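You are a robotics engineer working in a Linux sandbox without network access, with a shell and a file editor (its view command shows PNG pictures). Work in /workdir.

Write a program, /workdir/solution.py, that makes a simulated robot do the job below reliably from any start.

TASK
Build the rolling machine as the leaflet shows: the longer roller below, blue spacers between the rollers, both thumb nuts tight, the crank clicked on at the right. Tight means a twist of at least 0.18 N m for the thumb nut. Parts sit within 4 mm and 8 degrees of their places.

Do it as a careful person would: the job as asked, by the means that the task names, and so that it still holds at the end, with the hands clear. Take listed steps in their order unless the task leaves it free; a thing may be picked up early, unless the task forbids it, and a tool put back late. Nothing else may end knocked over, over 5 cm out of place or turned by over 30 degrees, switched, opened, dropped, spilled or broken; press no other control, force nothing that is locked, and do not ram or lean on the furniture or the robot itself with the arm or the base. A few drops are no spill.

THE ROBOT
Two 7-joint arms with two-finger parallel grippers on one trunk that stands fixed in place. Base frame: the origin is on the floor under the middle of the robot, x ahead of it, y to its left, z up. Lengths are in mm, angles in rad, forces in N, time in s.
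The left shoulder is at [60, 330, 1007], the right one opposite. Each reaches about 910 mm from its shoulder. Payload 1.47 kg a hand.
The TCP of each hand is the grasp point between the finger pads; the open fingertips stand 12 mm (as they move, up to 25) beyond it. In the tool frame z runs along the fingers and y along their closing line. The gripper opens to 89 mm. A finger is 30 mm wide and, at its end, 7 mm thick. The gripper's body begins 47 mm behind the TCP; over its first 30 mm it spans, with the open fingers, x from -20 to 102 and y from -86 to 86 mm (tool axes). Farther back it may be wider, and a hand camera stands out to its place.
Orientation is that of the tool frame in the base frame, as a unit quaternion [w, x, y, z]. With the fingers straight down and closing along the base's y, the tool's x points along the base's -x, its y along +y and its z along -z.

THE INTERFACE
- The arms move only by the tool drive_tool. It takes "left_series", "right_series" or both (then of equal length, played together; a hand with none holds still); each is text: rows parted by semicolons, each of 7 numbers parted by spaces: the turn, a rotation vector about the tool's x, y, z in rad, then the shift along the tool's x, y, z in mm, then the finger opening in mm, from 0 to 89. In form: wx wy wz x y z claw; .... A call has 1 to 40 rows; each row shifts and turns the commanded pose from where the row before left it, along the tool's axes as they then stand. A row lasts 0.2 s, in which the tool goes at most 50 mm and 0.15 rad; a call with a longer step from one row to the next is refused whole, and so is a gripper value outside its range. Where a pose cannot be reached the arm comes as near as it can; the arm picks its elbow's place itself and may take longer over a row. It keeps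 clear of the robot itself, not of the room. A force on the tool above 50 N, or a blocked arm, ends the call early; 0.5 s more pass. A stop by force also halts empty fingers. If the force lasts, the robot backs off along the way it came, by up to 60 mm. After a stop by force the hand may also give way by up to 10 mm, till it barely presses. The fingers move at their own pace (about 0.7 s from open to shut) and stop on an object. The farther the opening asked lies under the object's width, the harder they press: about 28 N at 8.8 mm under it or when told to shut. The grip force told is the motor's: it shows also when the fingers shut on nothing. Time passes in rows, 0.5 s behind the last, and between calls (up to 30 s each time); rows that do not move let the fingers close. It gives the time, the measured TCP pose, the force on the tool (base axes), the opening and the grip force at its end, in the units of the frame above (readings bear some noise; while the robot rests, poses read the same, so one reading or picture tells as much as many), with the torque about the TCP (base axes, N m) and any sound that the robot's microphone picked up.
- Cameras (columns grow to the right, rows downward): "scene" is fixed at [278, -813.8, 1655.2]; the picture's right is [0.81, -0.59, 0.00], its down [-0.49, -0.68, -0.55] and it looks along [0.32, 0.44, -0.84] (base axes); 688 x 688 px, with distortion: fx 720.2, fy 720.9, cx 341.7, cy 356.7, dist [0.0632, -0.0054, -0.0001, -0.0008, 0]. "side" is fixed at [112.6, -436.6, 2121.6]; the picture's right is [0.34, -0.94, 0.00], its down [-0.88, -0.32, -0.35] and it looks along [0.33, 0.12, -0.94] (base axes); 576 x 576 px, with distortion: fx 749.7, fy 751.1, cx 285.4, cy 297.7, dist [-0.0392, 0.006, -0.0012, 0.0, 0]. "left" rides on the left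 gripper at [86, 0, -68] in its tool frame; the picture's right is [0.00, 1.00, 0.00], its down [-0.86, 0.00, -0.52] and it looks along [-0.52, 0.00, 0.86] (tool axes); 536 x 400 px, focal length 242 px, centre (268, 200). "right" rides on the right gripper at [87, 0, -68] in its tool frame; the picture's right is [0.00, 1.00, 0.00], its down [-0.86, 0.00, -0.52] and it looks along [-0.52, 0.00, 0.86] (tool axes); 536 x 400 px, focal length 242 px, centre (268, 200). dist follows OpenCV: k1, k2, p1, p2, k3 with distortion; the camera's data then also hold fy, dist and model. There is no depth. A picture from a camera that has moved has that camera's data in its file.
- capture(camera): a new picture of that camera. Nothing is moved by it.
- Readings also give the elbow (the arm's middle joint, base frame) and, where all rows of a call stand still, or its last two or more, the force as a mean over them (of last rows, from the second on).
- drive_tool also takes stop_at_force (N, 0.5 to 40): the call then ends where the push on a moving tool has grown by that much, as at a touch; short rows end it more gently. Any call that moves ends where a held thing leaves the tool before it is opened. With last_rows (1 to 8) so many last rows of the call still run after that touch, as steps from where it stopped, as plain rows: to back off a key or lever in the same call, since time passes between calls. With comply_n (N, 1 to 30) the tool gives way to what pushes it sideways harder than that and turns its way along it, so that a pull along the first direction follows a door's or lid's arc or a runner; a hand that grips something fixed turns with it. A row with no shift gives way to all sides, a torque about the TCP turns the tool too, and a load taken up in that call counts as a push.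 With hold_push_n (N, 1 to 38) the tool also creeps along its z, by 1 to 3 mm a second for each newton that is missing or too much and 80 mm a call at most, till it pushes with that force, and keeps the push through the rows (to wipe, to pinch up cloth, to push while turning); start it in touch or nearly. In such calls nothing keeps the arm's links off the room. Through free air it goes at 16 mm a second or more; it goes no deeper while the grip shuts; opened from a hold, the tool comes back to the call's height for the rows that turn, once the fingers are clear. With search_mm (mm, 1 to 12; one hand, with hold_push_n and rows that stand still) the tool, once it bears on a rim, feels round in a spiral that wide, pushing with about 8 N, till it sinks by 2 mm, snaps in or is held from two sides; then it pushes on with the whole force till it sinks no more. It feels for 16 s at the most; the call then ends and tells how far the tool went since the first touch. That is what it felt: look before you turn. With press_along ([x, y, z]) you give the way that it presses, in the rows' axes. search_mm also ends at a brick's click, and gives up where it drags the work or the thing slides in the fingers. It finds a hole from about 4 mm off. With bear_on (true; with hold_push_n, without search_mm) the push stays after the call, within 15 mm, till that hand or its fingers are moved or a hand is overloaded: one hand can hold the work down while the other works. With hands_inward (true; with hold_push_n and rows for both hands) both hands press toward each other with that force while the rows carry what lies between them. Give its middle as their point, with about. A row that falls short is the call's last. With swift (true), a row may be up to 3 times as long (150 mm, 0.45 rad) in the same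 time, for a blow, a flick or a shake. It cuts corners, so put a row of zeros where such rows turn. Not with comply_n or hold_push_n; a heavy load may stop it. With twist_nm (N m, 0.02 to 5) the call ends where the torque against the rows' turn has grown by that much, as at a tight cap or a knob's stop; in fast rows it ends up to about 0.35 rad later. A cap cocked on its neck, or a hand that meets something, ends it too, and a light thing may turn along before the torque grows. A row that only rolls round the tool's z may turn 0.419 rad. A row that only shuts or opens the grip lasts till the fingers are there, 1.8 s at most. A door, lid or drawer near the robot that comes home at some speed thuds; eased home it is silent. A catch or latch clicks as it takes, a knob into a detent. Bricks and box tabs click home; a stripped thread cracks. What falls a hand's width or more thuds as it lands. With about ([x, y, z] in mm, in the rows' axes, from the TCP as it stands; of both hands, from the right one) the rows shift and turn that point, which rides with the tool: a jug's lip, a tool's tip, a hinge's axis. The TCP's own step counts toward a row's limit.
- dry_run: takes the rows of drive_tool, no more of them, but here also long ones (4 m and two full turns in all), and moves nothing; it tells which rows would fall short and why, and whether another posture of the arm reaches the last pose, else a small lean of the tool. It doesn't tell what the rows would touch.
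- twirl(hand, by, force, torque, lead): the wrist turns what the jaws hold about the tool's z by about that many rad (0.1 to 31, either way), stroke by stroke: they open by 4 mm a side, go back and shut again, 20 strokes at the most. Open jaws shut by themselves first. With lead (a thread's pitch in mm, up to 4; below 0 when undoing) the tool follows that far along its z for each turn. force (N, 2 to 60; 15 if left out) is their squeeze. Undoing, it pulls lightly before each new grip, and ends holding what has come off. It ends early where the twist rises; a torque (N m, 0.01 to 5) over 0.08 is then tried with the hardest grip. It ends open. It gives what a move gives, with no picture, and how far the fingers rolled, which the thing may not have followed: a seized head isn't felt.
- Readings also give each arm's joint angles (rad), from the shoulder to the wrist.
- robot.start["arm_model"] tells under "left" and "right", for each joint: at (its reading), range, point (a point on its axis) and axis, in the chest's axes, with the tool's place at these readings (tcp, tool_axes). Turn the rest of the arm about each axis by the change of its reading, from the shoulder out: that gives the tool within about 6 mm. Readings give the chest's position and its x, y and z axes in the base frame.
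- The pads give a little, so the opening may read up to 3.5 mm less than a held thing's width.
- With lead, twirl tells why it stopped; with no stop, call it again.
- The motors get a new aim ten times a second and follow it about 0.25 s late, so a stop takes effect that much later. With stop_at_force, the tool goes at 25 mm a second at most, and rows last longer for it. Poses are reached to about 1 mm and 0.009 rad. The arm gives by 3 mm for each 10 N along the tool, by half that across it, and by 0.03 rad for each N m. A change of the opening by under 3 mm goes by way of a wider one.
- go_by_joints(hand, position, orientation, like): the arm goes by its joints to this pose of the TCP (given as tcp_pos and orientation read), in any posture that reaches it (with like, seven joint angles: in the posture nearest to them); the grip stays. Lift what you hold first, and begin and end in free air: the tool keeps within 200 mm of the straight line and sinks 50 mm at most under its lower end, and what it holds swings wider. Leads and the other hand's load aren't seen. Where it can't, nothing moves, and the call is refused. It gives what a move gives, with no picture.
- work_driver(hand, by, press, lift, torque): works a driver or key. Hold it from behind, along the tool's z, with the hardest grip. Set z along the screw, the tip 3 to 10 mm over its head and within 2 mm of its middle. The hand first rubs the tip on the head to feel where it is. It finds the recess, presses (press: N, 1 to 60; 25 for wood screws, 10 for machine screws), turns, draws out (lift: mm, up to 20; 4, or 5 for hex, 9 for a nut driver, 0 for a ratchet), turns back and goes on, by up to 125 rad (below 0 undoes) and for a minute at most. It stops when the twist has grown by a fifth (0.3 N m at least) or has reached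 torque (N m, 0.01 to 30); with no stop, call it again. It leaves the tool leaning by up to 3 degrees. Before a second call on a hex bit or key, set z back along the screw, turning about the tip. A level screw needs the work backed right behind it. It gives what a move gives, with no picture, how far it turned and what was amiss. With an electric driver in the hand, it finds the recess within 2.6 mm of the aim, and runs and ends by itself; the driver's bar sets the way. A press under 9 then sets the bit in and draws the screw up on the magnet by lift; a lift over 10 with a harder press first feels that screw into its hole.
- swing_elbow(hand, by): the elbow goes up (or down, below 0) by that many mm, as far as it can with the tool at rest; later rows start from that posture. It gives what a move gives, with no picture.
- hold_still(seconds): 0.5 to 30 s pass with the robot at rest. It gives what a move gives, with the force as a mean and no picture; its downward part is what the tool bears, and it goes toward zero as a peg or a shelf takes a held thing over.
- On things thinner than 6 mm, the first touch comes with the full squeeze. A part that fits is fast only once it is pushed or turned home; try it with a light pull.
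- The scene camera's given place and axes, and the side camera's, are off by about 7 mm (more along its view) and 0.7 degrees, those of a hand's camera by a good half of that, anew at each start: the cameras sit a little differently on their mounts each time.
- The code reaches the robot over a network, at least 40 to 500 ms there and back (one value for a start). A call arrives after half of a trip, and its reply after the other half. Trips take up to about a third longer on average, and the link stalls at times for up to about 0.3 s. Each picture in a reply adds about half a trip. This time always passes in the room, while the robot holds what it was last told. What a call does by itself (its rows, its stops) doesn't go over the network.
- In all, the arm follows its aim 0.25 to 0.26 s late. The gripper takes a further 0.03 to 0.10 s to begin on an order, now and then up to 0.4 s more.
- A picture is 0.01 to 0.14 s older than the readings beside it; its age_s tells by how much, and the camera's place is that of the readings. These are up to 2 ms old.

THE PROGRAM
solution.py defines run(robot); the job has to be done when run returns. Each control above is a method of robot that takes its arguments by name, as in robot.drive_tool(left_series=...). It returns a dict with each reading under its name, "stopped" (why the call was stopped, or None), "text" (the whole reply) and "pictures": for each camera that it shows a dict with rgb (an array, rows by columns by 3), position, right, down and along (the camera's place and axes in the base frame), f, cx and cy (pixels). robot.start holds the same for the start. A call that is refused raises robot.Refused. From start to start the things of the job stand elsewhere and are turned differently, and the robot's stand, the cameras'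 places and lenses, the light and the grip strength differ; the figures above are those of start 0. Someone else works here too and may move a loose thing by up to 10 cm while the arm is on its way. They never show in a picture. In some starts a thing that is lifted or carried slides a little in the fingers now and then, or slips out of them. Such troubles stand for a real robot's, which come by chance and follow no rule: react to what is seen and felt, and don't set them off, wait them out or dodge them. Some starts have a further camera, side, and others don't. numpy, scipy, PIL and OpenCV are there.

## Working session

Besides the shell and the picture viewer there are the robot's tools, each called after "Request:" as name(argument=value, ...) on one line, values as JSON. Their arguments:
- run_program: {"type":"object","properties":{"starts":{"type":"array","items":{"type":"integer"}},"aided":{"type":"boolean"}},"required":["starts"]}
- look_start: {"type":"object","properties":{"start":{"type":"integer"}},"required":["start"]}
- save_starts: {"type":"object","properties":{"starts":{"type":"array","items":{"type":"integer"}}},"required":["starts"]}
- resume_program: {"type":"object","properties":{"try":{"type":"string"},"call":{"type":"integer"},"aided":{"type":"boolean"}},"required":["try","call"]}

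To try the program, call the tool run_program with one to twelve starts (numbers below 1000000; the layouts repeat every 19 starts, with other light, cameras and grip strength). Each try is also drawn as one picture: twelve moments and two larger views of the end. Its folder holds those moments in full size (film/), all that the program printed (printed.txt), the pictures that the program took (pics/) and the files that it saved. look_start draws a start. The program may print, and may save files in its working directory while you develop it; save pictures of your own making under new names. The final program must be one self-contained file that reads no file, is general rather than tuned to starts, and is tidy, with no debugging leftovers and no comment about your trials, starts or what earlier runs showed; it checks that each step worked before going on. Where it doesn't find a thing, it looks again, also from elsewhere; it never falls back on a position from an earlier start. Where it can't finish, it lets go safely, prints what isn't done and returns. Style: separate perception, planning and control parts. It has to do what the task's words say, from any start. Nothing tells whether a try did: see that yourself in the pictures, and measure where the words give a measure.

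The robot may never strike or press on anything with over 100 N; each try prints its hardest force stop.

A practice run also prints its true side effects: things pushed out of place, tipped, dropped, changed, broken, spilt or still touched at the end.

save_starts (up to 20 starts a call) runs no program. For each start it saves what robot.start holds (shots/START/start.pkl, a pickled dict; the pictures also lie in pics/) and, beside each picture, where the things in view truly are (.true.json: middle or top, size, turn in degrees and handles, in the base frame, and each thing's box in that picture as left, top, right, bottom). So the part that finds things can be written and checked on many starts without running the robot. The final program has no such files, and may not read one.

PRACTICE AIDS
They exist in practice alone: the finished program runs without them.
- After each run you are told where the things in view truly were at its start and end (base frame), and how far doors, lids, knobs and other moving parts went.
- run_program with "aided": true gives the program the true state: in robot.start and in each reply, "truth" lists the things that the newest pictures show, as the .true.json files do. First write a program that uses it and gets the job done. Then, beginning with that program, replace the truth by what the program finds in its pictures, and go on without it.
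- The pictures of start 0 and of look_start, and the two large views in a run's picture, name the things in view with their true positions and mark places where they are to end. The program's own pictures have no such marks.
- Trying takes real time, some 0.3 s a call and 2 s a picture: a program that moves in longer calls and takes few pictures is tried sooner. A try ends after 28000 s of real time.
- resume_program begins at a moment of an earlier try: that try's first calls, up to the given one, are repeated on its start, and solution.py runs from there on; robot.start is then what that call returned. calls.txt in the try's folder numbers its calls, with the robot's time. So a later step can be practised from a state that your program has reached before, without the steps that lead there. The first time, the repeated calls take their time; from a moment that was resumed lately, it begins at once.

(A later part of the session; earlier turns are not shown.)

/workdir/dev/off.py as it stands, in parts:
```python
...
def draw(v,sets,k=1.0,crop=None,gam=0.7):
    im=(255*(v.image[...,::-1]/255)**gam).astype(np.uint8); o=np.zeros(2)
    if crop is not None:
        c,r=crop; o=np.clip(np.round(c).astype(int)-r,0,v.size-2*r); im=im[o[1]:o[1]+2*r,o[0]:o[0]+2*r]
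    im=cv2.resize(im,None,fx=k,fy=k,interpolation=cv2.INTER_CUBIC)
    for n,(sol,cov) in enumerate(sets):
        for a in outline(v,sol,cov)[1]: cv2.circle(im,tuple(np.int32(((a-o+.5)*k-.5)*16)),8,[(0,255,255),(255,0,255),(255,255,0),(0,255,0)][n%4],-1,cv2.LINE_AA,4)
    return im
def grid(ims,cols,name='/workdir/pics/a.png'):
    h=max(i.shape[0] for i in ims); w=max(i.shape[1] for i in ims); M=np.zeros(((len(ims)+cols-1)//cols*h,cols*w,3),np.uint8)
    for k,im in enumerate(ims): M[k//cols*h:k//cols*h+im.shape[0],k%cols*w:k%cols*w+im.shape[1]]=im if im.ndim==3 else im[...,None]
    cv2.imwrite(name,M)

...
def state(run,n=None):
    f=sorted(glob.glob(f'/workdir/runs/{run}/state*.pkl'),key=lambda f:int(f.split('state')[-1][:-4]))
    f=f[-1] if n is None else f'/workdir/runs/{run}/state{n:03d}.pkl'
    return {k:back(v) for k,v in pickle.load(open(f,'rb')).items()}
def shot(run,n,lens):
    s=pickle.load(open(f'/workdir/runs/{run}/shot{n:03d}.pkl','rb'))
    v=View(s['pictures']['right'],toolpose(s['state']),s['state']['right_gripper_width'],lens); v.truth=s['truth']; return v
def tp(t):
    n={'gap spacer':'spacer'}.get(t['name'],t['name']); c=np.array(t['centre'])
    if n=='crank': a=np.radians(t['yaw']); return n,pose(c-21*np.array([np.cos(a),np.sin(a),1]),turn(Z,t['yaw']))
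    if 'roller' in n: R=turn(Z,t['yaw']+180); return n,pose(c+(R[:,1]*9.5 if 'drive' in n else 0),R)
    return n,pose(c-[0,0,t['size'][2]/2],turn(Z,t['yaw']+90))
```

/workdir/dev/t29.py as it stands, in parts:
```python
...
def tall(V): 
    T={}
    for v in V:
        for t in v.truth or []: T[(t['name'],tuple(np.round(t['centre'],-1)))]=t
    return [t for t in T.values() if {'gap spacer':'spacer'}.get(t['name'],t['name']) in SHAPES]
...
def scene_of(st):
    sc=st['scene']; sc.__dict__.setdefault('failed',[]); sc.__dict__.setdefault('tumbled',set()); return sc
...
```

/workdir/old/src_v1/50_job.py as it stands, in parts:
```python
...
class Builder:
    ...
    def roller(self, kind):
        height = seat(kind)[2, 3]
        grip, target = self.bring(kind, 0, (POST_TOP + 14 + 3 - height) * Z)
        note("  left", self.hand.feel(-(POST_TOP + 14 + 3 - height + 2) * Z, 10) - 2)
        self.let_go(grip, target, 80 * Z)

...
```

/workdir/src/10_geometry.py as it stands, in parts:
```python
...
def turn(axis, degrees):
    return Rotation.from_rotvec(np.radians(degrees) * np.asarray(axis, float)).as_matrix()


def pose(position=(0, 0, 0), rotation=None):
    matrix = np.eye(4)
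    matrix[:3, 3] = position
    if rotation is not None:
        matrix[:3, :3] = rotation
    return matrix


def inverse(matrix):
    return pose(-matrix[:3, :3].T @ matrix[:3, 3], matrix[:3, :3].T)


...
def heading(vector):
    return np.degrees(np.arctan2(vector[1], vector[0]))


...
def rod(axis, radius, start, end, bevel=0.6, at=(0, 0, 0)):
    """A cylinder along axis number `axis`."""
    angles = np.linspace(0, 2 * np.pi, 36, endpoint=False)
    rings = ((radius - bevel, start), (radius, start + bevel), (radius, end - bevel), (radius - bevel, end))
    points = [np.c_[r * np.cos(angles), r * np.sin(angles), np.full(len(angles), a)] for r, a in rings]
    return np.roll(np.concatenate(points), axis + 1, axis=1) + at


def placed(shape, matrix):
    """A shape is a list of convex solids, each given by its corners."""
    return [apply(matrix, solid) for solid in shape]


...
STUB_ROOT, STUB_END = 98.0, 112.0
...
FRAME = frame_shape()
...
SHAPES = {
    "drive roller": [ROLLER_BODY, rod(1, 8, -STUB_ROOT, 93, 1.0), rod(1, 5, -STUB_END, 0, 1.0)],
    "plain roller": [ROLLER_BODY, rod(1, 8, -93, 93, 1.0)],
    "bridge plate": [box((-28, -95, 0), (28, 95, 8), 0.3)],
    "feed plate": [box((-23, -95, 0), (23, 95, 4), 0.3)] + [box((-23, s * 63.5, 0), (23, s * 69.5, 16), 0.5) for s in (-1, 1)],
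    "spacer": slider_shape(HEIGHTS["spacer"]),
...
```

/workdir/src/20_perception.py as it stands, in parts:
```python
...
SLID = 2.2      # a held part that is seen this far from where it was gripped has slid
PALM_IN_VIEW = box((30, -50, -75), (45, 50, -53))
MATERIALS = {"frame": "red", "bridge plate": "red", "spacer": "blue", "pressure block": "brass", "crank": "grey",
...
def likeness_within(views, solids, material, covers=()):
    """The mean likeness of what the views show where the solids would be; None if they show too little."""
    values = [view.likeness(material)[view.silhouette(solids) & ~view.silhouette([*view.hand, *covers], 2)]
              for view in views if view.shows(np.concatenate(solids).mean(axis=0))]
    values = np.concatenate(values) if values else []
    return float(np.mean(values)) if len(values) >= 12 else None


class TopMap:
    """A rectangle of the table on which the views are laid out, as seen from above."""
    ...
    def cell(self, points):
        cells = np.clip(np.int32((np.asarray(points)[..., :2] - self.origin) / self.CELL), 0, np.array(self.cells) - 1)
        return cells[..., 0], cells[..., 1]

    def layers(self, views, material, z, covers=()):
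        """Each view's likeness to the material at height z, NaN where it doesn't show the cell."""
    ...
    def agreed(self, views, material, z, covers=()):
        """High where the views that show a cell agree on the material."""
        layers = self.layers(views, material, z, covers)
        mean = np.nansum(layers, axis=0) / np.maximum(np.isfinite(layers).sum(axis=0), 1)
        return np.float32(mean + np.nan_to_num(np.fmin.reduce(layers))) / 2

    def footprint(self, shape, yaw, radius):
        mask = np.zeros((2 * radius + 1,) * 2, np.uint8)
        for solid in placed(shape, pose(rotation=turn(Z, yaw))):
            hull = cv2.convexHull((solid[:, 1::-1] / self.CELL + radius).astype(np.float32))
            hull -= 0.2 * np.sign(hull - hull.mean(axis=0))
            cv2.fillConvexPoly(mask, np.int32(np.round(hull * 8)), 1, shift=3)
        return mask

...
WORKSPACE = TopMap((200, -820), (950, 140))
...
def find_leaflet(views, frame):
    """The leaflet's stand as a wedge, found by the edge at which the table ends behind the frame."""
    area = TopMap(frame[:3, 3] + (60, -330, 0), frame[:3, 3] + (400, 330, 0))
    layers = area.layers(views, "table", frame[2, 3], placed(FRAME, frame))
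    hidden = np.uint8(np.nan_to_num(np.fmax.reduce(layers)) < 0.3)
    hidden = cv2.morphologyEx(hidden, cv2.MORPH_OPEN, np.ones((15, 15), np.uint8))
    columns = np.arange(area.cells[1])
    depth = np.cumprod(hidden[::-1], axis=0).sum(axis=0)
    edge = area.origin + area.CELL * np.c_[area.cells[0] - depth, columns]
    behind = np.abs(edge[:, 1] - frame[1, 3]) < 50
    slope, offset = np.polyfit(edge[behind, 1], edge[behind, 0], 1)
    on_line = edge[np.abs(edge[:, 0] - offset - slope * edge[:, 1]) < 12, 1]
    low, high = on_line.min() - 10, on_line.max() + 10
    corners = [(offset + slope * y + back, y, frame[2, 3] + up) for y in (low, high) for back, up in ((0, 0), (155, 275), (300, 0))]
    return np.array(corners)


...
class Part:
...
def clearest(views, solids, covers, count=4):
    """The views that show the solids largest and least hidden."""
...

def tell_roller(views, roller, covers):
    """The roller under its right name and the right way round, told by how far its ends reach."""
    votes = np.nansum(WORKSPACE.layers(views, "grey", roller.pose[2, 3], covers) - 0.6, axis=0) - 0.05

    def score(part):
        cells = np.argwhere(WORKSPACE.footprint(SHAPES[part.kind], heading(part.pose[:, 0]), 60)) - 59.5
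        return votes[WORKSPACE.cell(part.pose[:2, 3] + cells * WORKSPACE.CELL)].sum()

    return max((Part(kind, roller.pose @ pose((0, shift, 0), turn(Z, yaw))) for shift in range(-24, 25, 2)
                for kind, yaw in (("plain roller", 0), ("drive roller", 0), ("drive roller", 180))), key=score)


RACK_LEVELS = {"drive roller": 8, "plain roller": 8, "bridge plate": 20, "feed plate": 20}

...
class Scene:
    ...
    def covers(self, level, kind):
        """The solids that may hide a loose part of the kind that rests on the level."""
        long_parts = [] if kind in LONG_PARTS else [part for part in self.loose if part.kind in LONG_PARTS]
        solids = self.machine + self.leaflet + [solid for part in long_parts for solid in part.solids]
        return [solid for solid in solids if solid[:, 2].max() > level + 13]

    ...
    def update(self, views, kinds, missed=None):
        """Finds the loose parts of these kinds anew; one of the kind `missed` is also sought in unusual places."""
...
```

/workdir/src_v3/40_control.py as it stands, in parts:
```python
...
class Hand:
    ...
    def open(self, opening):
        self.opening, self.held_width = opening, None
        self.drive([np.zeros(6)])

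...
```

```bash
cd /workdir/dev && cat > t50.py <<'E'
# roller scores
from t29 import *
def tell_scores(views, roller, covers):
    votes = np.nansum(WORKSPACE.layers(views, "grey", roller.pose[2, 3], covers) - 0.6, axis=0) - 0.05
    def score(part):
        cells = np.argwhere(WORKSPACE.footprint(SHAPES[part.kind], heading(part.pose[:, 0]), 60)) - 59.5
        return votes[WORKSPACE.cell(part.pose[:2, 3] + cells * WORKSPACE.CELL)].sum()
    return [max((score(Part(kind, roller.pose @ pose((0, shift, 0), turn(Z, yaw)))),shift) for shift in range(-24, 25, 2)) for kind, yaw in (("plain roller", 0), ("drive roller", 0), ("drive roller", 180))]
_tr=tell_roller
LOG=[]
def tell_roller2(views, roller, covers):
    r=_tr(views,roller,covers); LOG.append((r,tell_scores(views,roller,covers),views,covers)); return r
import off; off.tell_roller=tell_roller2
if __name__=='__main__':
  for run in sys.argv[1:]:
    st=state(run,min(int(f.split('state')[-1][:-4]) for f in glob.glob(f'/workdir/runs/{run}/state*.pkl'))); sc=scene_of(st); V=[shot(run,n,st['lens']) for n in range(15)]
    LOG.clear(); sc.update(V[:2]+V[8:15]+V[2:4],['drive roller'])
    T=[tp(t) for t in tall(V) if 'roller' in t['name']]
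    out=[]
    for r,s,vs,cov in LOG:
        n=[n for n,p in T if np.linalg.norm(p[:2,3]-r.pose[:2,3])<25]
        if n: out.append(f'{n[0][:5]}->{r.kind[:5]} '+' '.join(f'{a-s[0][0]:.0f}' for a,b in s[1:])+f' n{len(vs)}')
    print(run,' | '.join(out),flush=True)
    if len(sys.argv)==2:
        grid([draw(v,[(r.solids,v.hand)],1.3) for r,s,vs,cov in LOG[:2] for v in vs],4)
E
export OMP_NUM_THREADS=1; python3 t50.py $(cd ../runs; ls -d 014* 015*); python3 t50.py 015_start31
```

```text
014_start16 plain->plain -71 -54 n4 | drive->drive -20 43 n4
014_start17 plain->plain -75 -90 n4 | drive->drive -18 53 n4
014_start19 plain->plain -87 -87 n4 | drive->drive -35 46 n4
014_start20 drive->drive -17 53 n4 | plain->plain -102 -127 n4
014_start21 plain->plain -108 -57 n4 | drive->drive 17 -48 n4
014_start22 drive->drive 48 -4 n4 | plain->plain -92 -35 n4
014_start23 drive->drive 49 -30 n4 | plain->plain -122 -80 n4
014_start24 plain->plain -31 -93 n4 | drive->drive 28 -50 n4
015_start25 plain->plain -112 -87 n4 | drive->drive 10 -18 n4
015_start27 drive->drive 57 -17 n4 | plain->plain -21 -69 n4
015_start28 plain->plain -97 -62 n4 | drive->drive 47 -6 n4
015_start30 drive->drive 35 -38 n4 | plain->plain -14 -38 n4
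015_start31 drive->plain -4 -53 n4 | plain->plain -31 -87 n4
015_start32 plain->plain -100 -92 n4 | drive->drive -44 39 n4
015_start33 drive->drive -39 60 n4 | plain->plain -112 -115 n4
015_start34 plain->plain -49 -61 n4 | drive->drive 39 -32 n4
015_start31 drive->plain -4 -53 n4 | plain->plain -31 -87 n4
```

View /workdir/pics/a.png

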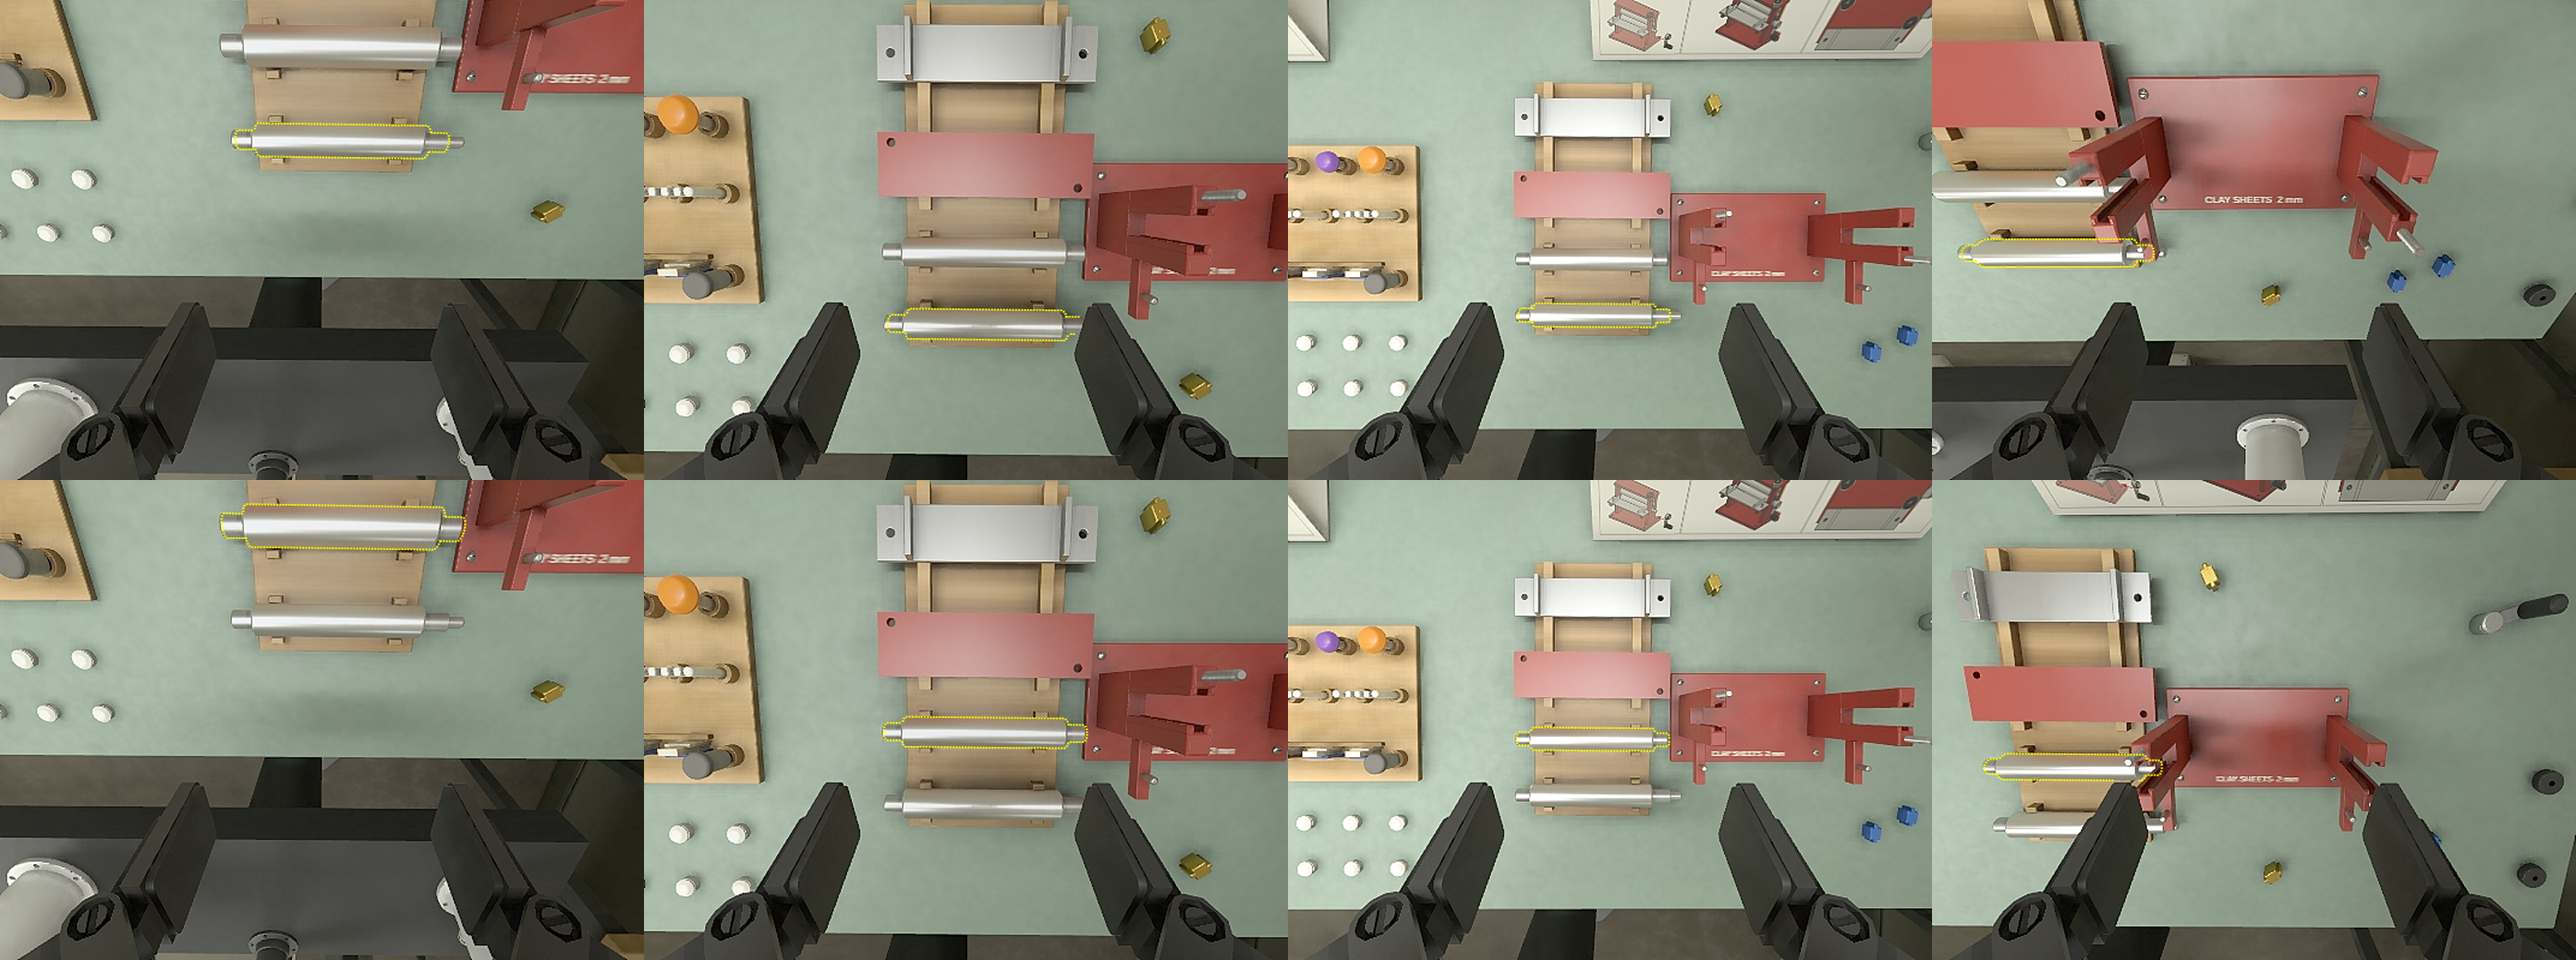

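```bash
cd /workdir/dev && cat > t51.py <<'E'
from t50 import *
def prof(vs,p,cov):
    return [likeness_within(vs, placed([rod(1,3.5,s*97,s*110)],p.pose),'grey',cov) for s in (-1,1)]
for run in sys.argv[1:]:
    st=state(run,min(int(f.split('state')[-1][:-4]) for f in glob.glob(f'/workdir/runs/{run}/state*.pkl'))); sc=scene_of(st); V=[shot(run,n,st['lens']) for n in range(15)]
    PRE=[]
    def tr(views,roller,covers):
        PRE.append((roller,views,covers)); return _tr(views,roller,covers)
    import t50; t50_tr=t50._tr; _tr=t50_tr; off.tell_roller=tr
    sc.update(V[:2]+V[8:15]+V[2:4],['drive roller'])
    T=[tp(t) for t in tall(V) if 'roller' in t['name']]
    out=[]
    for r,vs,cov in PRE:
        n=[(n,p) for n,p in T if np.linalg.norm(p[:2,3]-r.pose[:2,3])<25]
        if n: out.append(f'{n[0][0][:5]} dy {(inverse(r.pose)@n[0][1])[1,3]:5.1f} sup {r.support:.2f} '+' '.join('None' if a is None else f'{a:.2f}' for a in prof(vs,r,cov)))
    print(run,' | '.join(sorted(out)),flush=True)
E
export OMP_NUM_THREADS=1; python3 t51.py $(cd ../runs; ls -d 014* 015* 013* 011*) 2>&1 | tail -40
```

```text
011_start10 drive dy   0.9 sup 0.73 0.92 0.15 | plain dy   0.1 sup 0.66 0.01 0.15
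011_start11 drive dy  -0.8 sup 0.71 0.91 0.19 | plain dy  -1.5 sup 0.55 0.31 0.14
011_start12 drive dy   1.4 sup 0.67 0.90 0.09 | plain dy   1.2 sup 0.47 0.10 0.07
011_start13 drive dy   1.2 sup 0.65 0.08 0.95 | plain dy   1.0 sup 0.53 0.13 0.00
011_start14 drive dy  -0.9 sup 0.60 0.08 0.96 | plain dy   0.4 sup 0.43 0.10 0.02
011_start15 drive dy   1.9 sup 0.74 0.84 0.13 | plain dy   0.9 sup 0.62 0.01 0.19
011_start16 drive dy  -0.5 sup 0.63 0.14 0.92 | plain dy   0.1 sup 0.53 0.06 0.03
011_start17 drive dy  -1.1 sup 0.68 0.21 0.89 | plain dy   0.2 sup 0.58 0.05 0.02
011_start18 drive dy  -2.5 sup 0.63 0.09 0.92 | plain dy  -1.2 sup 0.54 0.12 0.01
011_start7 drive dy  -1.1 sup 0.66 0.12 0.94 | plain dy   0.3 sup 0.51 0.13 0.02
011_start8 drive dy   0.6 sup 0.72 0.94 0.27 | plain dy  -1.4 sup 0.47 0.04 0.13
011_start9 drive dy  -0.2 sup 0.75 0.91 0.26 | plain dy  -1.1 sup 0.53 0.00 0.12
013_start10 drive dy   0.5 sup 0.77 0.93 0.15 | plain dy   0.0 sup 0.66 0.03 0.18
013_start15 drive dy   1.3 sup 0.75 0.82 0.12 | plain dy   1.2 sup 0.59 0.01 0.18
013_start16 drive dy  -0.1 sup 0.66 0.12 0.91 | plain dy  -0.4 sup 0.52 0.06 0.00
013_start17 drive dy  -1.0 sup 0.67 0.20 0.95 | plain dy   0.3 sup 0.63 0.05 0.01
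013_start18 drive dy  -2.1 sup 0.64 0.07 0.93 | plain dy  -0.9 sup 0.53 0.10 0.02
013_start7 drive dy  -1.3 sup 0.71 0.12 0.93 | plain dy  -0.3 sup 0.51 0.13 0.01
014_start16 drive dy  -0.4 sup 0.68 0.14 0.92 | plain dy   0.1 sup 0.55 0.19 0.03
014_start17 drive dy  -0.7 sup 0.68 0.18 0.92 | plain dy   0.2 sup 0.59 0.07 0.01
014_start19 drive dy   0.0 sup 0.64 0.13 0.97 | plain dy   0.2 sup 0.50 0.11 0.02
014_start20 drive dy  -0.3 sup 0.60 0.16 0.96 | plain dy   1.3 sup 0.36 0.15 0.01
014_start21 drive dy   2.0 sup 0.71 0.87 0.19 | plain dy   0.8 sup 0.57 0.01 0.17
014_start22 drive dy   1.7 sup 0.62 0.90 0.31 | plain dy   0.7 sup 0.49 0.01 0.18
014_start23 drive dy  -0.4 sup 0.69 0.97 0.15 | plain dy  -0.7 sup 0.53 0.01 0.07
014_start24 drive dy   1.0 sup 0.58 0.97 0.14 | plain dy   0.7 sup 0.47 0.33 0.15
015_start25 drive dy   0.2 sup 0.64 0.91 0.21 | plain dy  -1.0 sup 0.45 0.03 0.11
015_start27 drive dy   0.1 sup 0.58 0.87 0.23 | plain dy  -1.5 sup 0.50 0.03 0.10
015_start28 drive dy   0.2 sup 0.67 0.88 0.27 | plain dy  -2.1 sup 0.56 0.00 0.17
015_start30 drive dy  -0.4 sup 0.75 0.89 0.21 | plain dy  -1.3 sup 0.60 0.30 0.16
015_start31 drive dy  -0.2 sup 0.71 0.96 0.10 | plain dy  -0.3 sup 0.42 0.11 0.07
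015_start32 drive dy   0.5 sup 0.61 0.08 0.96 | plain dy   0.6 sup 0.54 0.09 0.01
015_start33 drive dy  -2.5 sup 0.60 0.19 0.93 | plain dy  -1.1 sup 0.45 0.12 0.00
015_start34 drive dy  -1.4 sup 0.70 0.97 0.22 | plain dy  -1.8 sup 0.64 0.03 0.21
```

```bash
cd /workdir && python3 - <<'E'
import re
p='src/20_perception.py'; s=open(p).read()
a=s.index('def tell_roller'); b=s.index('RACK_LEVELS =')
s=s[:a]+'''def tell_roller(views, roller, covers):
    """The roller under its right name and the right way round: the longer one has a stub at one end."""
    ways = [roller.pose @ pose(rotation=turn(Z, yaw)) for yaw in (0, 180)]
    values = [likeness_within(views, placed([STUB_CORE], way), "grey", covers) or 0 for way in ways]
    return Part("drive roller" if max(values) > 0.58 else "plain roller", ways[np.argmax(values)])


'''+s[b:]
s=s.replace('''PALM_IN_VIEW = box''','''STUB_CORE = rod(1, 3.5, -STUB_END + 2, -STUB_ROOT + 1)
PALM_IN_VIEW = box''')
open(p,'w').write(s)
E
cd dev; export OMP_NUM_THREADS=1; (python3 t29.py $(cd ../runs; ls -d 014* 013*) > /tmp/a.txt 2>&1 & python3 t29.py $(cd ../runs; ls -d 015* 011_start1[1-4] 011_start[89]) > /tmp/b.txt 2>&1; wait); cat /tmp/a.txt /tmp/b.txt
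```

```text
013_start10 38 drive 0.66 plain 0.57 bridg 0.76 feed  0.59 space 0.90 press 0.78 space 0.86 press 0.73 crank 0.67 thumb 0.58 thumb 0.66 | FALSE []
013_start15 36 drive 0.65 plain 0.48 bridg 0.44 feed  0.69 space 0.88 press 0.54 space 0.89 press 0.53 crank 0.62 thumb 0.65 thumb 0.67 | FALSE [('plain roller', [822.0, -430.0, 747.0], np.float64(0.43))]
013_start16 40 drive 0.61 plain 0.45 bridg 0.74 feed  0.73 space 0.89 press 0.78 space 0.86 press 0.80 crank 0.78 thumb 0.85 thumb 0.66 | FALSE []
013_start17 38 drive 0.62 plain 0.53 bridg 0.77 feed  0.69 space 0.91 press 0.76 space 0.85 press 0.67 crank 0.70 thumb 0.57 thumb 0.74 | FALSE []
013_start18 38 drive 0.60 plain 0.51 bridg 0.71 feed  0.83 space 0.89 press 0.79 space 0.87 press 0.75 crank 0.63 thumb 0.73 thumb 0.68 | FALSE []
013_start7 38 drive 0.67 plain 0.48 bridg 0.80 feed  0.78 space 0.89 press 0.66 space 0.90 press 0.75 crank 0.73 thumb 0.85 thumb 0.56 | FALSE []
014_start16 40 drive 0.61 plain 0.47 bridg 0.70 feed  0.74 space 0.85 press 0.72 space 0.87 press 0.72 crank 0.77 thumb 0.79 thumb 0.64 | FALSE []
014_start17 37 drive 0.62 plain 0.54 bridg 0.76 feed  0.67 space 0.88 press 0.74 space 0.89 press 0.67 crank 0.70 thumb 0.65 thumb 0.74 | FALSE []
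014_start19 45 drive 0.58 plain 0.47 bridg 0.73 feed  0.80 space 0.84 press 0.63 space 0.85 press 0.66 crank 0.50 thumb 0.58 thumb 0.50 | FALSE []
014_start20 39 drive 0.56 plain 0.33 bridg 0.88 feed  0.90 space 0.81 press 0.61 space 0.90 press 0.68 crank 0.70 thumb 0.62 thumb 0.61 | FALSE []
014_start21 40 drive 0.64 plain 0.46 bridg 0.88 feed  0.79 space 0.93 press 0.77 space 0.88 press 0.80 crank 0.62 thumb 0.80 thumb 0.60 | FALSE []
014_start22 32 drive 0.61 plain 0.46 bridg 0.87 feed  0.86 space 0.87 press 0.74 space 0.92 press 0.78 crank 0.74 thumb 0.63 thumb 0.54 | FALSE []
014_start23 39 drive 0.64 plain 0.47 bridg 0.80 feed  0.80 space 0.90 press 0.81 space 0.89 press 0.72 crank 0.68 thumb 0.70 thumb 0.68 | FALSE []
014_start24 36 drive 0.56 plain 0.44 bridg 0.92 feed  0.89 space 0.90 press 0.76 space 0.89 press 0.71 crank 0.74 thumb 0.88 thumb 0.80 | FALSE []
011_start11 35 drive 0.66 plain 0.49 bridg 0.88 feed  0.73 space 0.90 press 0.76 space 0.88 press 0.75 crank 0.72 thumb 0.70 thumb 0.79 | FALSE []
011_start12 35 drive 0.61 plain 0.45 bridg 0.89 feed  0.82 space 0.85 press 0.77 space 0.85 press 0.79 crank 0.69 thumb 0.75 thumb 0.66 | FALSE []
011_start13 37 drive 0.62 plain 0.51 bridg 0.84 feed  0.76 space 0.84 press 0.81 space 0.86 press 0.72 crank 0.68 thumb 0.81 thumb 0.63 | FALSE []
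011_start14 37 drive 0.52 plain 0.42 bridg 0.79 feed  0.86 space 0.87 press 0.79 space 0.93 press 0.80 crank 0.73 thumb 0.71 thumb 0.75 | FALSE []
011_start8 39 drive 0.69 plain 0.43 bridg 0.91 feed  0.76 space 0.88 press 0.79 space 0.85 press 0.75 crank 0.66 thumb 0.75 thumb 0.60 | FALSE []
011_start9 37 drive 0.63 plain 0.43 bridg 0.86 feed  0.74 space 0.90 press 0.75 space 0.86 press 0.78 crank 0.76 thumb 0.67 thumb 0.72 | FALSE []
015_start25 34 drive 0.60 plain 0.40 bridg 0.85 feed  0.83 space 0.88 press 0.81 space 0.88 press 0.83 crank 0.71 thumb 0.68 thumb 0.57 | FALSE []
015_start27 33 drive 0.60 plain 0.43 bridg 0.88 feed  0.80 space 0.89 press 0.75 space 0.88 press 0.71 crank 0.73 thumb 0.80 thumb 0.66 | FALSE []
015_start28 40 drive 0.61 plain 0.46 bridg 0.90 feed  0.83 space 0.88 press 0.80 space 0.84 press 0.78 crank 0.72 thumb 0.65 thumb 0.66 | FALSE []
015_start30 38 drive 0.73 plain 0.54 bridg 0.92 feed  0.70 space 0.91 press 0.82 space 0.86 press 0.81 crank 0.69 thumb 0.74 thumb 0.79 | FALSE []
015_start31 36 drive 0.69 plain 0.39 bridg 0.85 feed  0.79 space 0.85 press 0.73 space 0.90 press 0.85 crank 0.69 thumb 0.73 thumb 0.61 | FALSE []
015_start32 37 drive 0.57 plain 0.46 bridg 0.85 feed  0.76 space 0.88 press 0.77 space 0.89 press 0.76 crank 0.71 thumb 0.86 thumb 0.64 | FALSE []
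015_start33 35 drive 0.59 plain 0.41 bridg 0.68 feed  0.72 space 0.83 press 0.73 space 0.80 press 0.59 crank 0.65 thumb 0.60 thumb 0.58 | FALSE []
015_start34 35 drive 0.63 plain 0.55 bridg 0.88 feed  0.76 space 0.87 press 0.74 space 0.90 press 0.67 crank 0.61 thumb 0.64 thumb 0.65 | FALSE []
```

```bash
cd /workdir/dev && cat > t52.py <<'E'
from t29 import *
run=sys.argv[1]
st=state(run,min(int(f.split('state')[-1][:-4]) for f in glob.glob(f'/workdir/runs/{run}/state*.pkl'))); sc=scene_of(st); V=[shot(run,n,st['lens']) for n in range(15)]
V=V[:2]+V[8:15]+V[2:4]
sc.update(V,['plain roller'])
print(sc.leaflet[0])
ims=[]
for p in sc.loose:
    print(p.kind,p.foot,p.support)
    for v in clearest(V,p.solids,sc.covers(748,p.kind)): ims.append(draw(v,[(p.solids,v.hand),(sc.leaflet,[])],1.0))
grid(ims,4)
E
OMP_NUM_THREADS=1 python3 t52.py 013_start15
```

```text
[[ 792.87 -332.97  740.5 ]
 [ 947.87 -332.97 1015.5 ]
 [1092.87 -332.97  740.5 ]
 [ 919.24  -28.97  740.5 ]
 [1074.24  -28.97 1015.5 ]
 [1219.24  -28.97  740.5 ]]
plain roller [489.99 -54.94 748.8 ] 0.4843196613602543
plain roller [ 822.04 -429.89  746.74] 0.42963363936072907
```

View /workdir/pics/a.png

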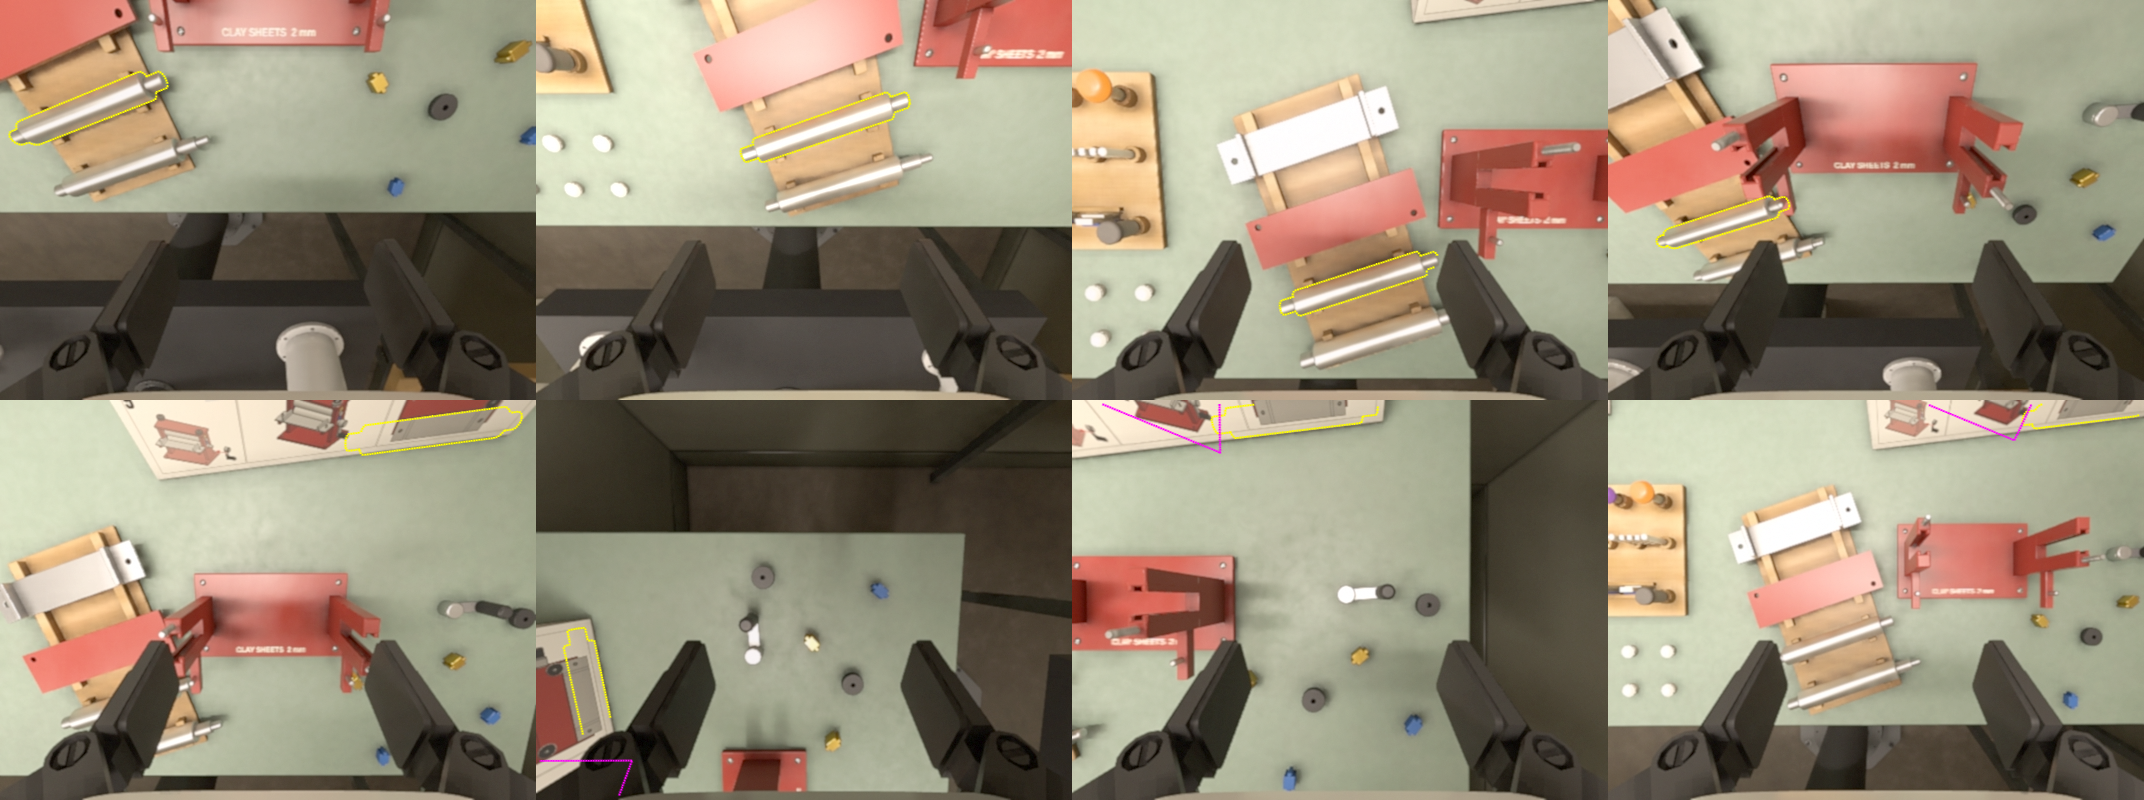

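```bash
cd /workdir/dev && cat > t53.py <<'E'
from t29 import *
ims=[]
for run in sys.argv[1:]:
    st=state(run,min(int(f.split('state')[-1][:-4]) for f in glob.glob(f'/workdir/runs/{run}/state*.pkl'))); sc=scene_of(st); V=[shot(run,n,st['lens']) for n in range(15)]
    frame=sc.frame; L=find_leaflet(V,frame)
    area = TopMap(frame[:3, 3] + (60, -330, 0), frame[:3, 3] + (400, 330, 0))
    layers = area.layers(V, "table", frame[2, 3], placed(FRAME, frame))
    m=np.fmax.reduce(layers); im=cv2.cvtColor(np.uint8(255*np.nan_to_num(m)),cv2.COLOR_GRAY2BGR); im[np.isnan(m)]=(120,0,0)
    c=np.int32(((L[:,:2]-area.origin)/2)[:,::-1]); cv2.polylines(im,[cv2.convexHull(c)],True,(255,0,255),1)
    im=np.ascontiguousarray(im[::-1,::-1]); cv2.putText(im,run,(2,160),0,.5,(0,0,255)); ims.append(cv2.copyMakeBorder(im,2,2,2,2,0))
    print(run,L[[0,3],:2].round().tolist(),[(t['name'],t['centre'],t['yaw'],t['size']) for v in V[:1] for t in v.truth if 'leaf' in t['name']])
grid(ims,5)
E
OMP_NUM_THREADS=1 python3 t53.py $(cd ../runs; ls -d 014* 013* 015* 011_start1[1-4] 011_start[89])
```

```text
011_start11 [[697.0, -475.0], [740.0, -33.0]] []
011_start12 [[792.0, -533.0], [790.0, -91.0]] []
011_start13 [[762.0, -415.0], [762.0, 31.0]] []
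011_start14 [[832.0, -484.0], [817.0, -46.0]] []
011_start8 [[782.0, -492.0], [753.0, -56.0]] []
011_start9 [[734.0, -561.0], [734.0, -123.0]] [('leaflet', [824.0, -343.0, 873.0], -90.0, [420.0, 193.0, 265.0])]
013_start10 [[705.0, -457.0], [755.0, -13.0]] []
013_start15 [[793.0, -333.0], [919.0, -29.0]] []
013_start16 [[717.0, -548.0], [745.0, -112.0]] []
013_start17 [[766.0, -463.0], [776.0, -21.0]] []
013_start18 [[771.0, -431.0], [771.0, 11.0]] []
013_start7 [[790.0, -418.0], [792.0, 26.0]] []
014_start16 [[718.0, -550.0], [745.0, -112.0]] []
014_start17 [[765.0, -465.0], [778.0, -21.0]] []
014_start19 [[824.0, -401.0], [834.0, 39.0]] []
014_start20 [[827.0, -626.0], [807.0, -186.0]] []
014_start21 [[699.0, -488.0], [738.0, -48.0]] []
014_start22 [[766.0, -507.0], [779.0, -65.0]] []
014_start23 [[827.0, -532.0], [819.0, -92.0]] []
014_start24 [[831.0, -530.0], [822.0, -92.0]] []
015_start25 [[775.0, -564.0], [775.0, -124.0]] []
015_start27 [[787.0, -493.0], [755.0, -57.0]] []
015_start28 [[732.0, -563.0], [732.0, -125.0]] [('leaflet', [824.0, -343.0, 873.0], -90.0, [420.0, 193.0, 265.0])]
015_start30 [[697.0, -474.0], [741.0, -32.0]] []
015_start31 [[799.0, -530.0], [785.0, -90.0]] []
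015_start32 [[764.0, -413.0], [759.0, 29.0]] []
015_start33 [[838.0, -483.0], [812.0, -47.0]] []
015_start34 [[829.0, -532.0], [780.0, -102.0]] []
```

View /workdir/pics/a.png

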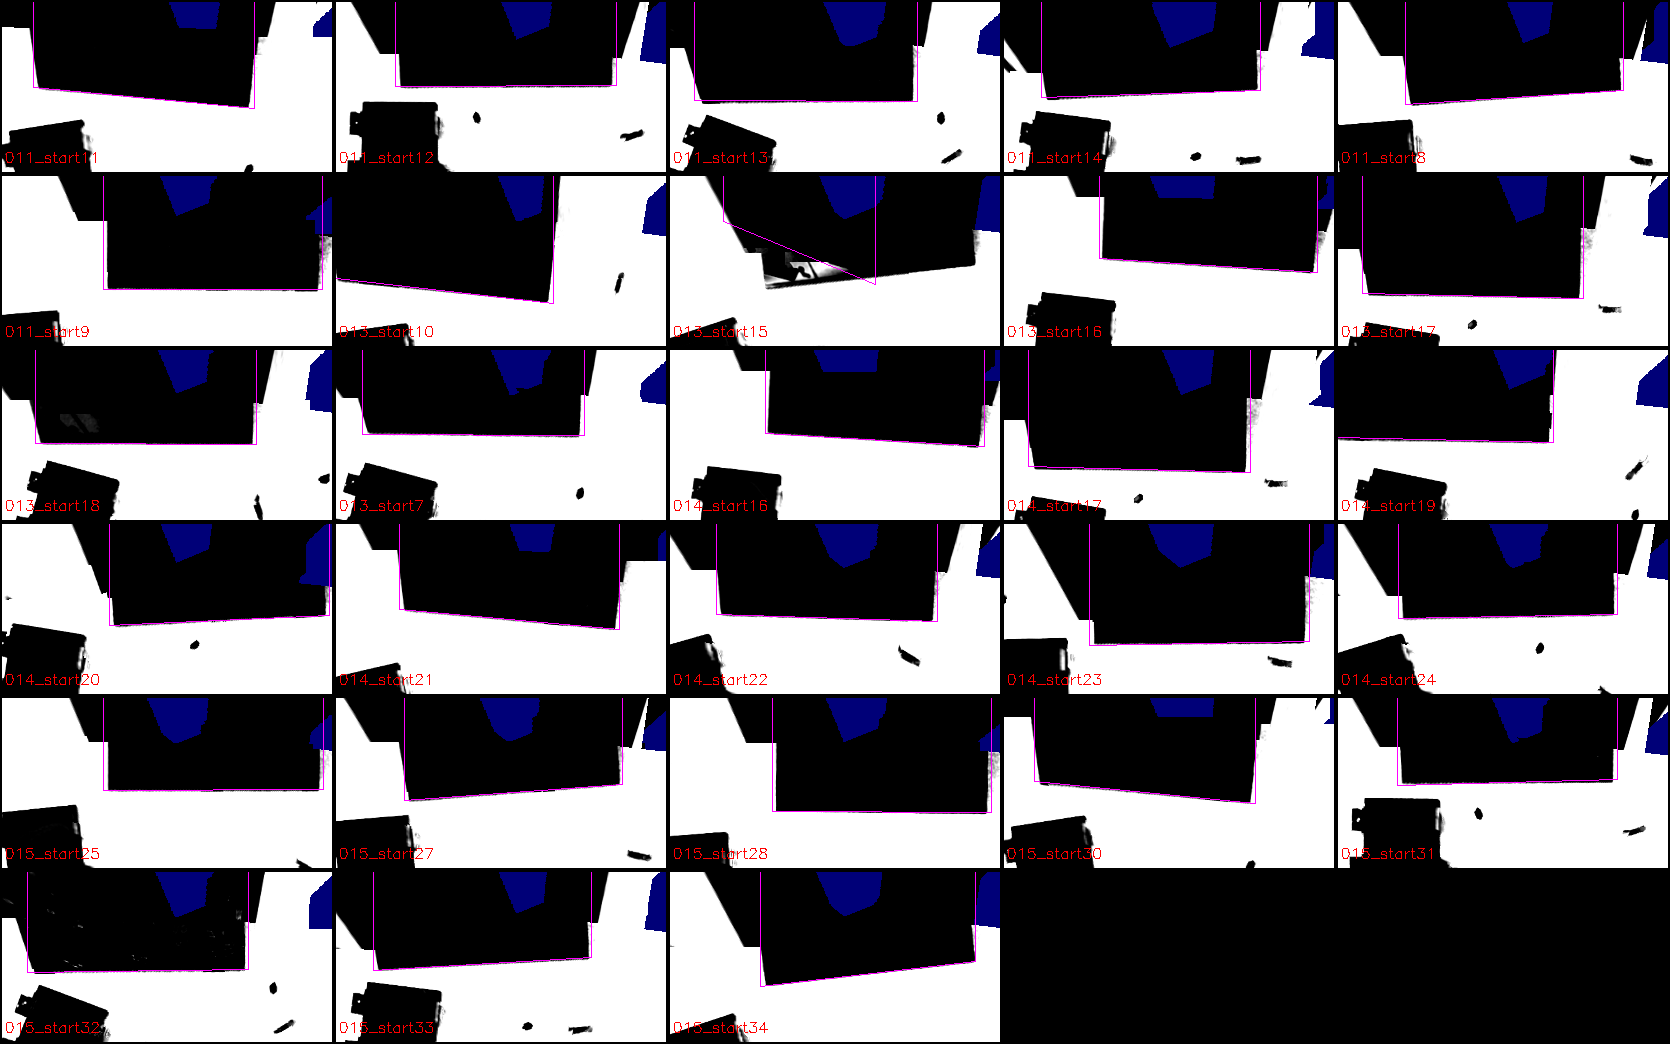

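```bash
cd /workdir && python3 - <<'E'
p='src/20_perception.py'; s=open(p).read()
old=s[s.index('    layers = area.layers(views, "table", frame[2, 3], placed(FRAME, frame))'):s.index('    columns = np.arange(area.cells[1])')]
new='''    hidden = np.uint8(area.agreed(views, "table", frame[2, 3], placed(FRAME, frame)) < 0.3)
    hidden = cv2.morphologyEx(hidden, cv2.MORPH_OPEN, np.ones((15, 15), np.uint8))
'''
s=s.replace(old,new)
open(p,'w').write(s)
E
cd dev; sed -i 's/m=np.fmax.reduce(layers);/m=area.agreed(V,"table",frame[2,3],placed(FRAME,frame));/' t53.py
OMP_NUM_THREADS=1 python3 t53.py $(cd ../runs; ls -d 014* 013* 015* 011_start1[1-5] 011_start[89]) | awk '{printf "%s %s %s %s %s; ",$1,$2,$3,$4,$5}'
```

```text
011_start11 [[696.0, -481.0], [737.0, -23.0]]; 011_start12 [[787.0, -537.0], [787.0, -83.0]]; 011_start13 [[758.0, -421.0], [758.0, 39.0]]; 011_start14 [[833.0, -496.0], [811.0, -36.0]]; 011_start15 [[830.0, -539.0], [779.0, -97.0]]; 011_start8 [[782.0, -504.0], [748.0, -46.0]]; 011_start9 [[725.0, -565.0], [732.0, -115.0]]; 013_start10 [[704.0, -461.0], [749.0, -13.0]]; 013_start15 [[829.0, -539.0], [779.0, -99.0]]; 013_start16 [[713.0, -556.0], [744.0, -100.0]]; 013_start17 [[767.0, -473.0], [767.0, -15.0]]; 013_start18 [[769.0, -439.0], [769.0, 17.0]]; 013_start7 [[786.0, -424.0], [788.0, 30.0]]; 014_start16 [[713.0, -556.0], [744.0, -100.0]]; 014_start17 [[767.0, -473.0], [768.0, -15.0]]; 014_start19 [[820.0, -405.0], [832.0, 39.0]]; 014_start20 [[826.0, -626.0], [802.0, -180.0]]; 014_start21 [[693.0, -494.0], [736.0, -38.0]]; 014_start22 [[763.0, -515.0], [777.0, -55.0]]; 014_start23 [[819.0, -536.0], [819.0, -84.0]]; 014_start24 [[830.0, -540.0], [816.0, -82.0]]; 015_start25 [[771.0, -566.0], [771.0, -118.0]]; 015_start27 [[784.0, -501.0], [751.0, -47.0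]]; 015_start28 [[724.0, -565.0], [733.0, -115.0]]; 015_start30 [[695.0, -482.0], [738.0, -22.0]]; 015_start31 [[789.0, -540.0], [789.0, -80.0]]; 015_start32 [[758.0, -423.0], [758.0, 39.0]]; 015_start33 [[834.0, -495.0], [811.0, -37.0]]; 015_start34 [[827.0, -534.0], [778.0, -94.0]]; 
```

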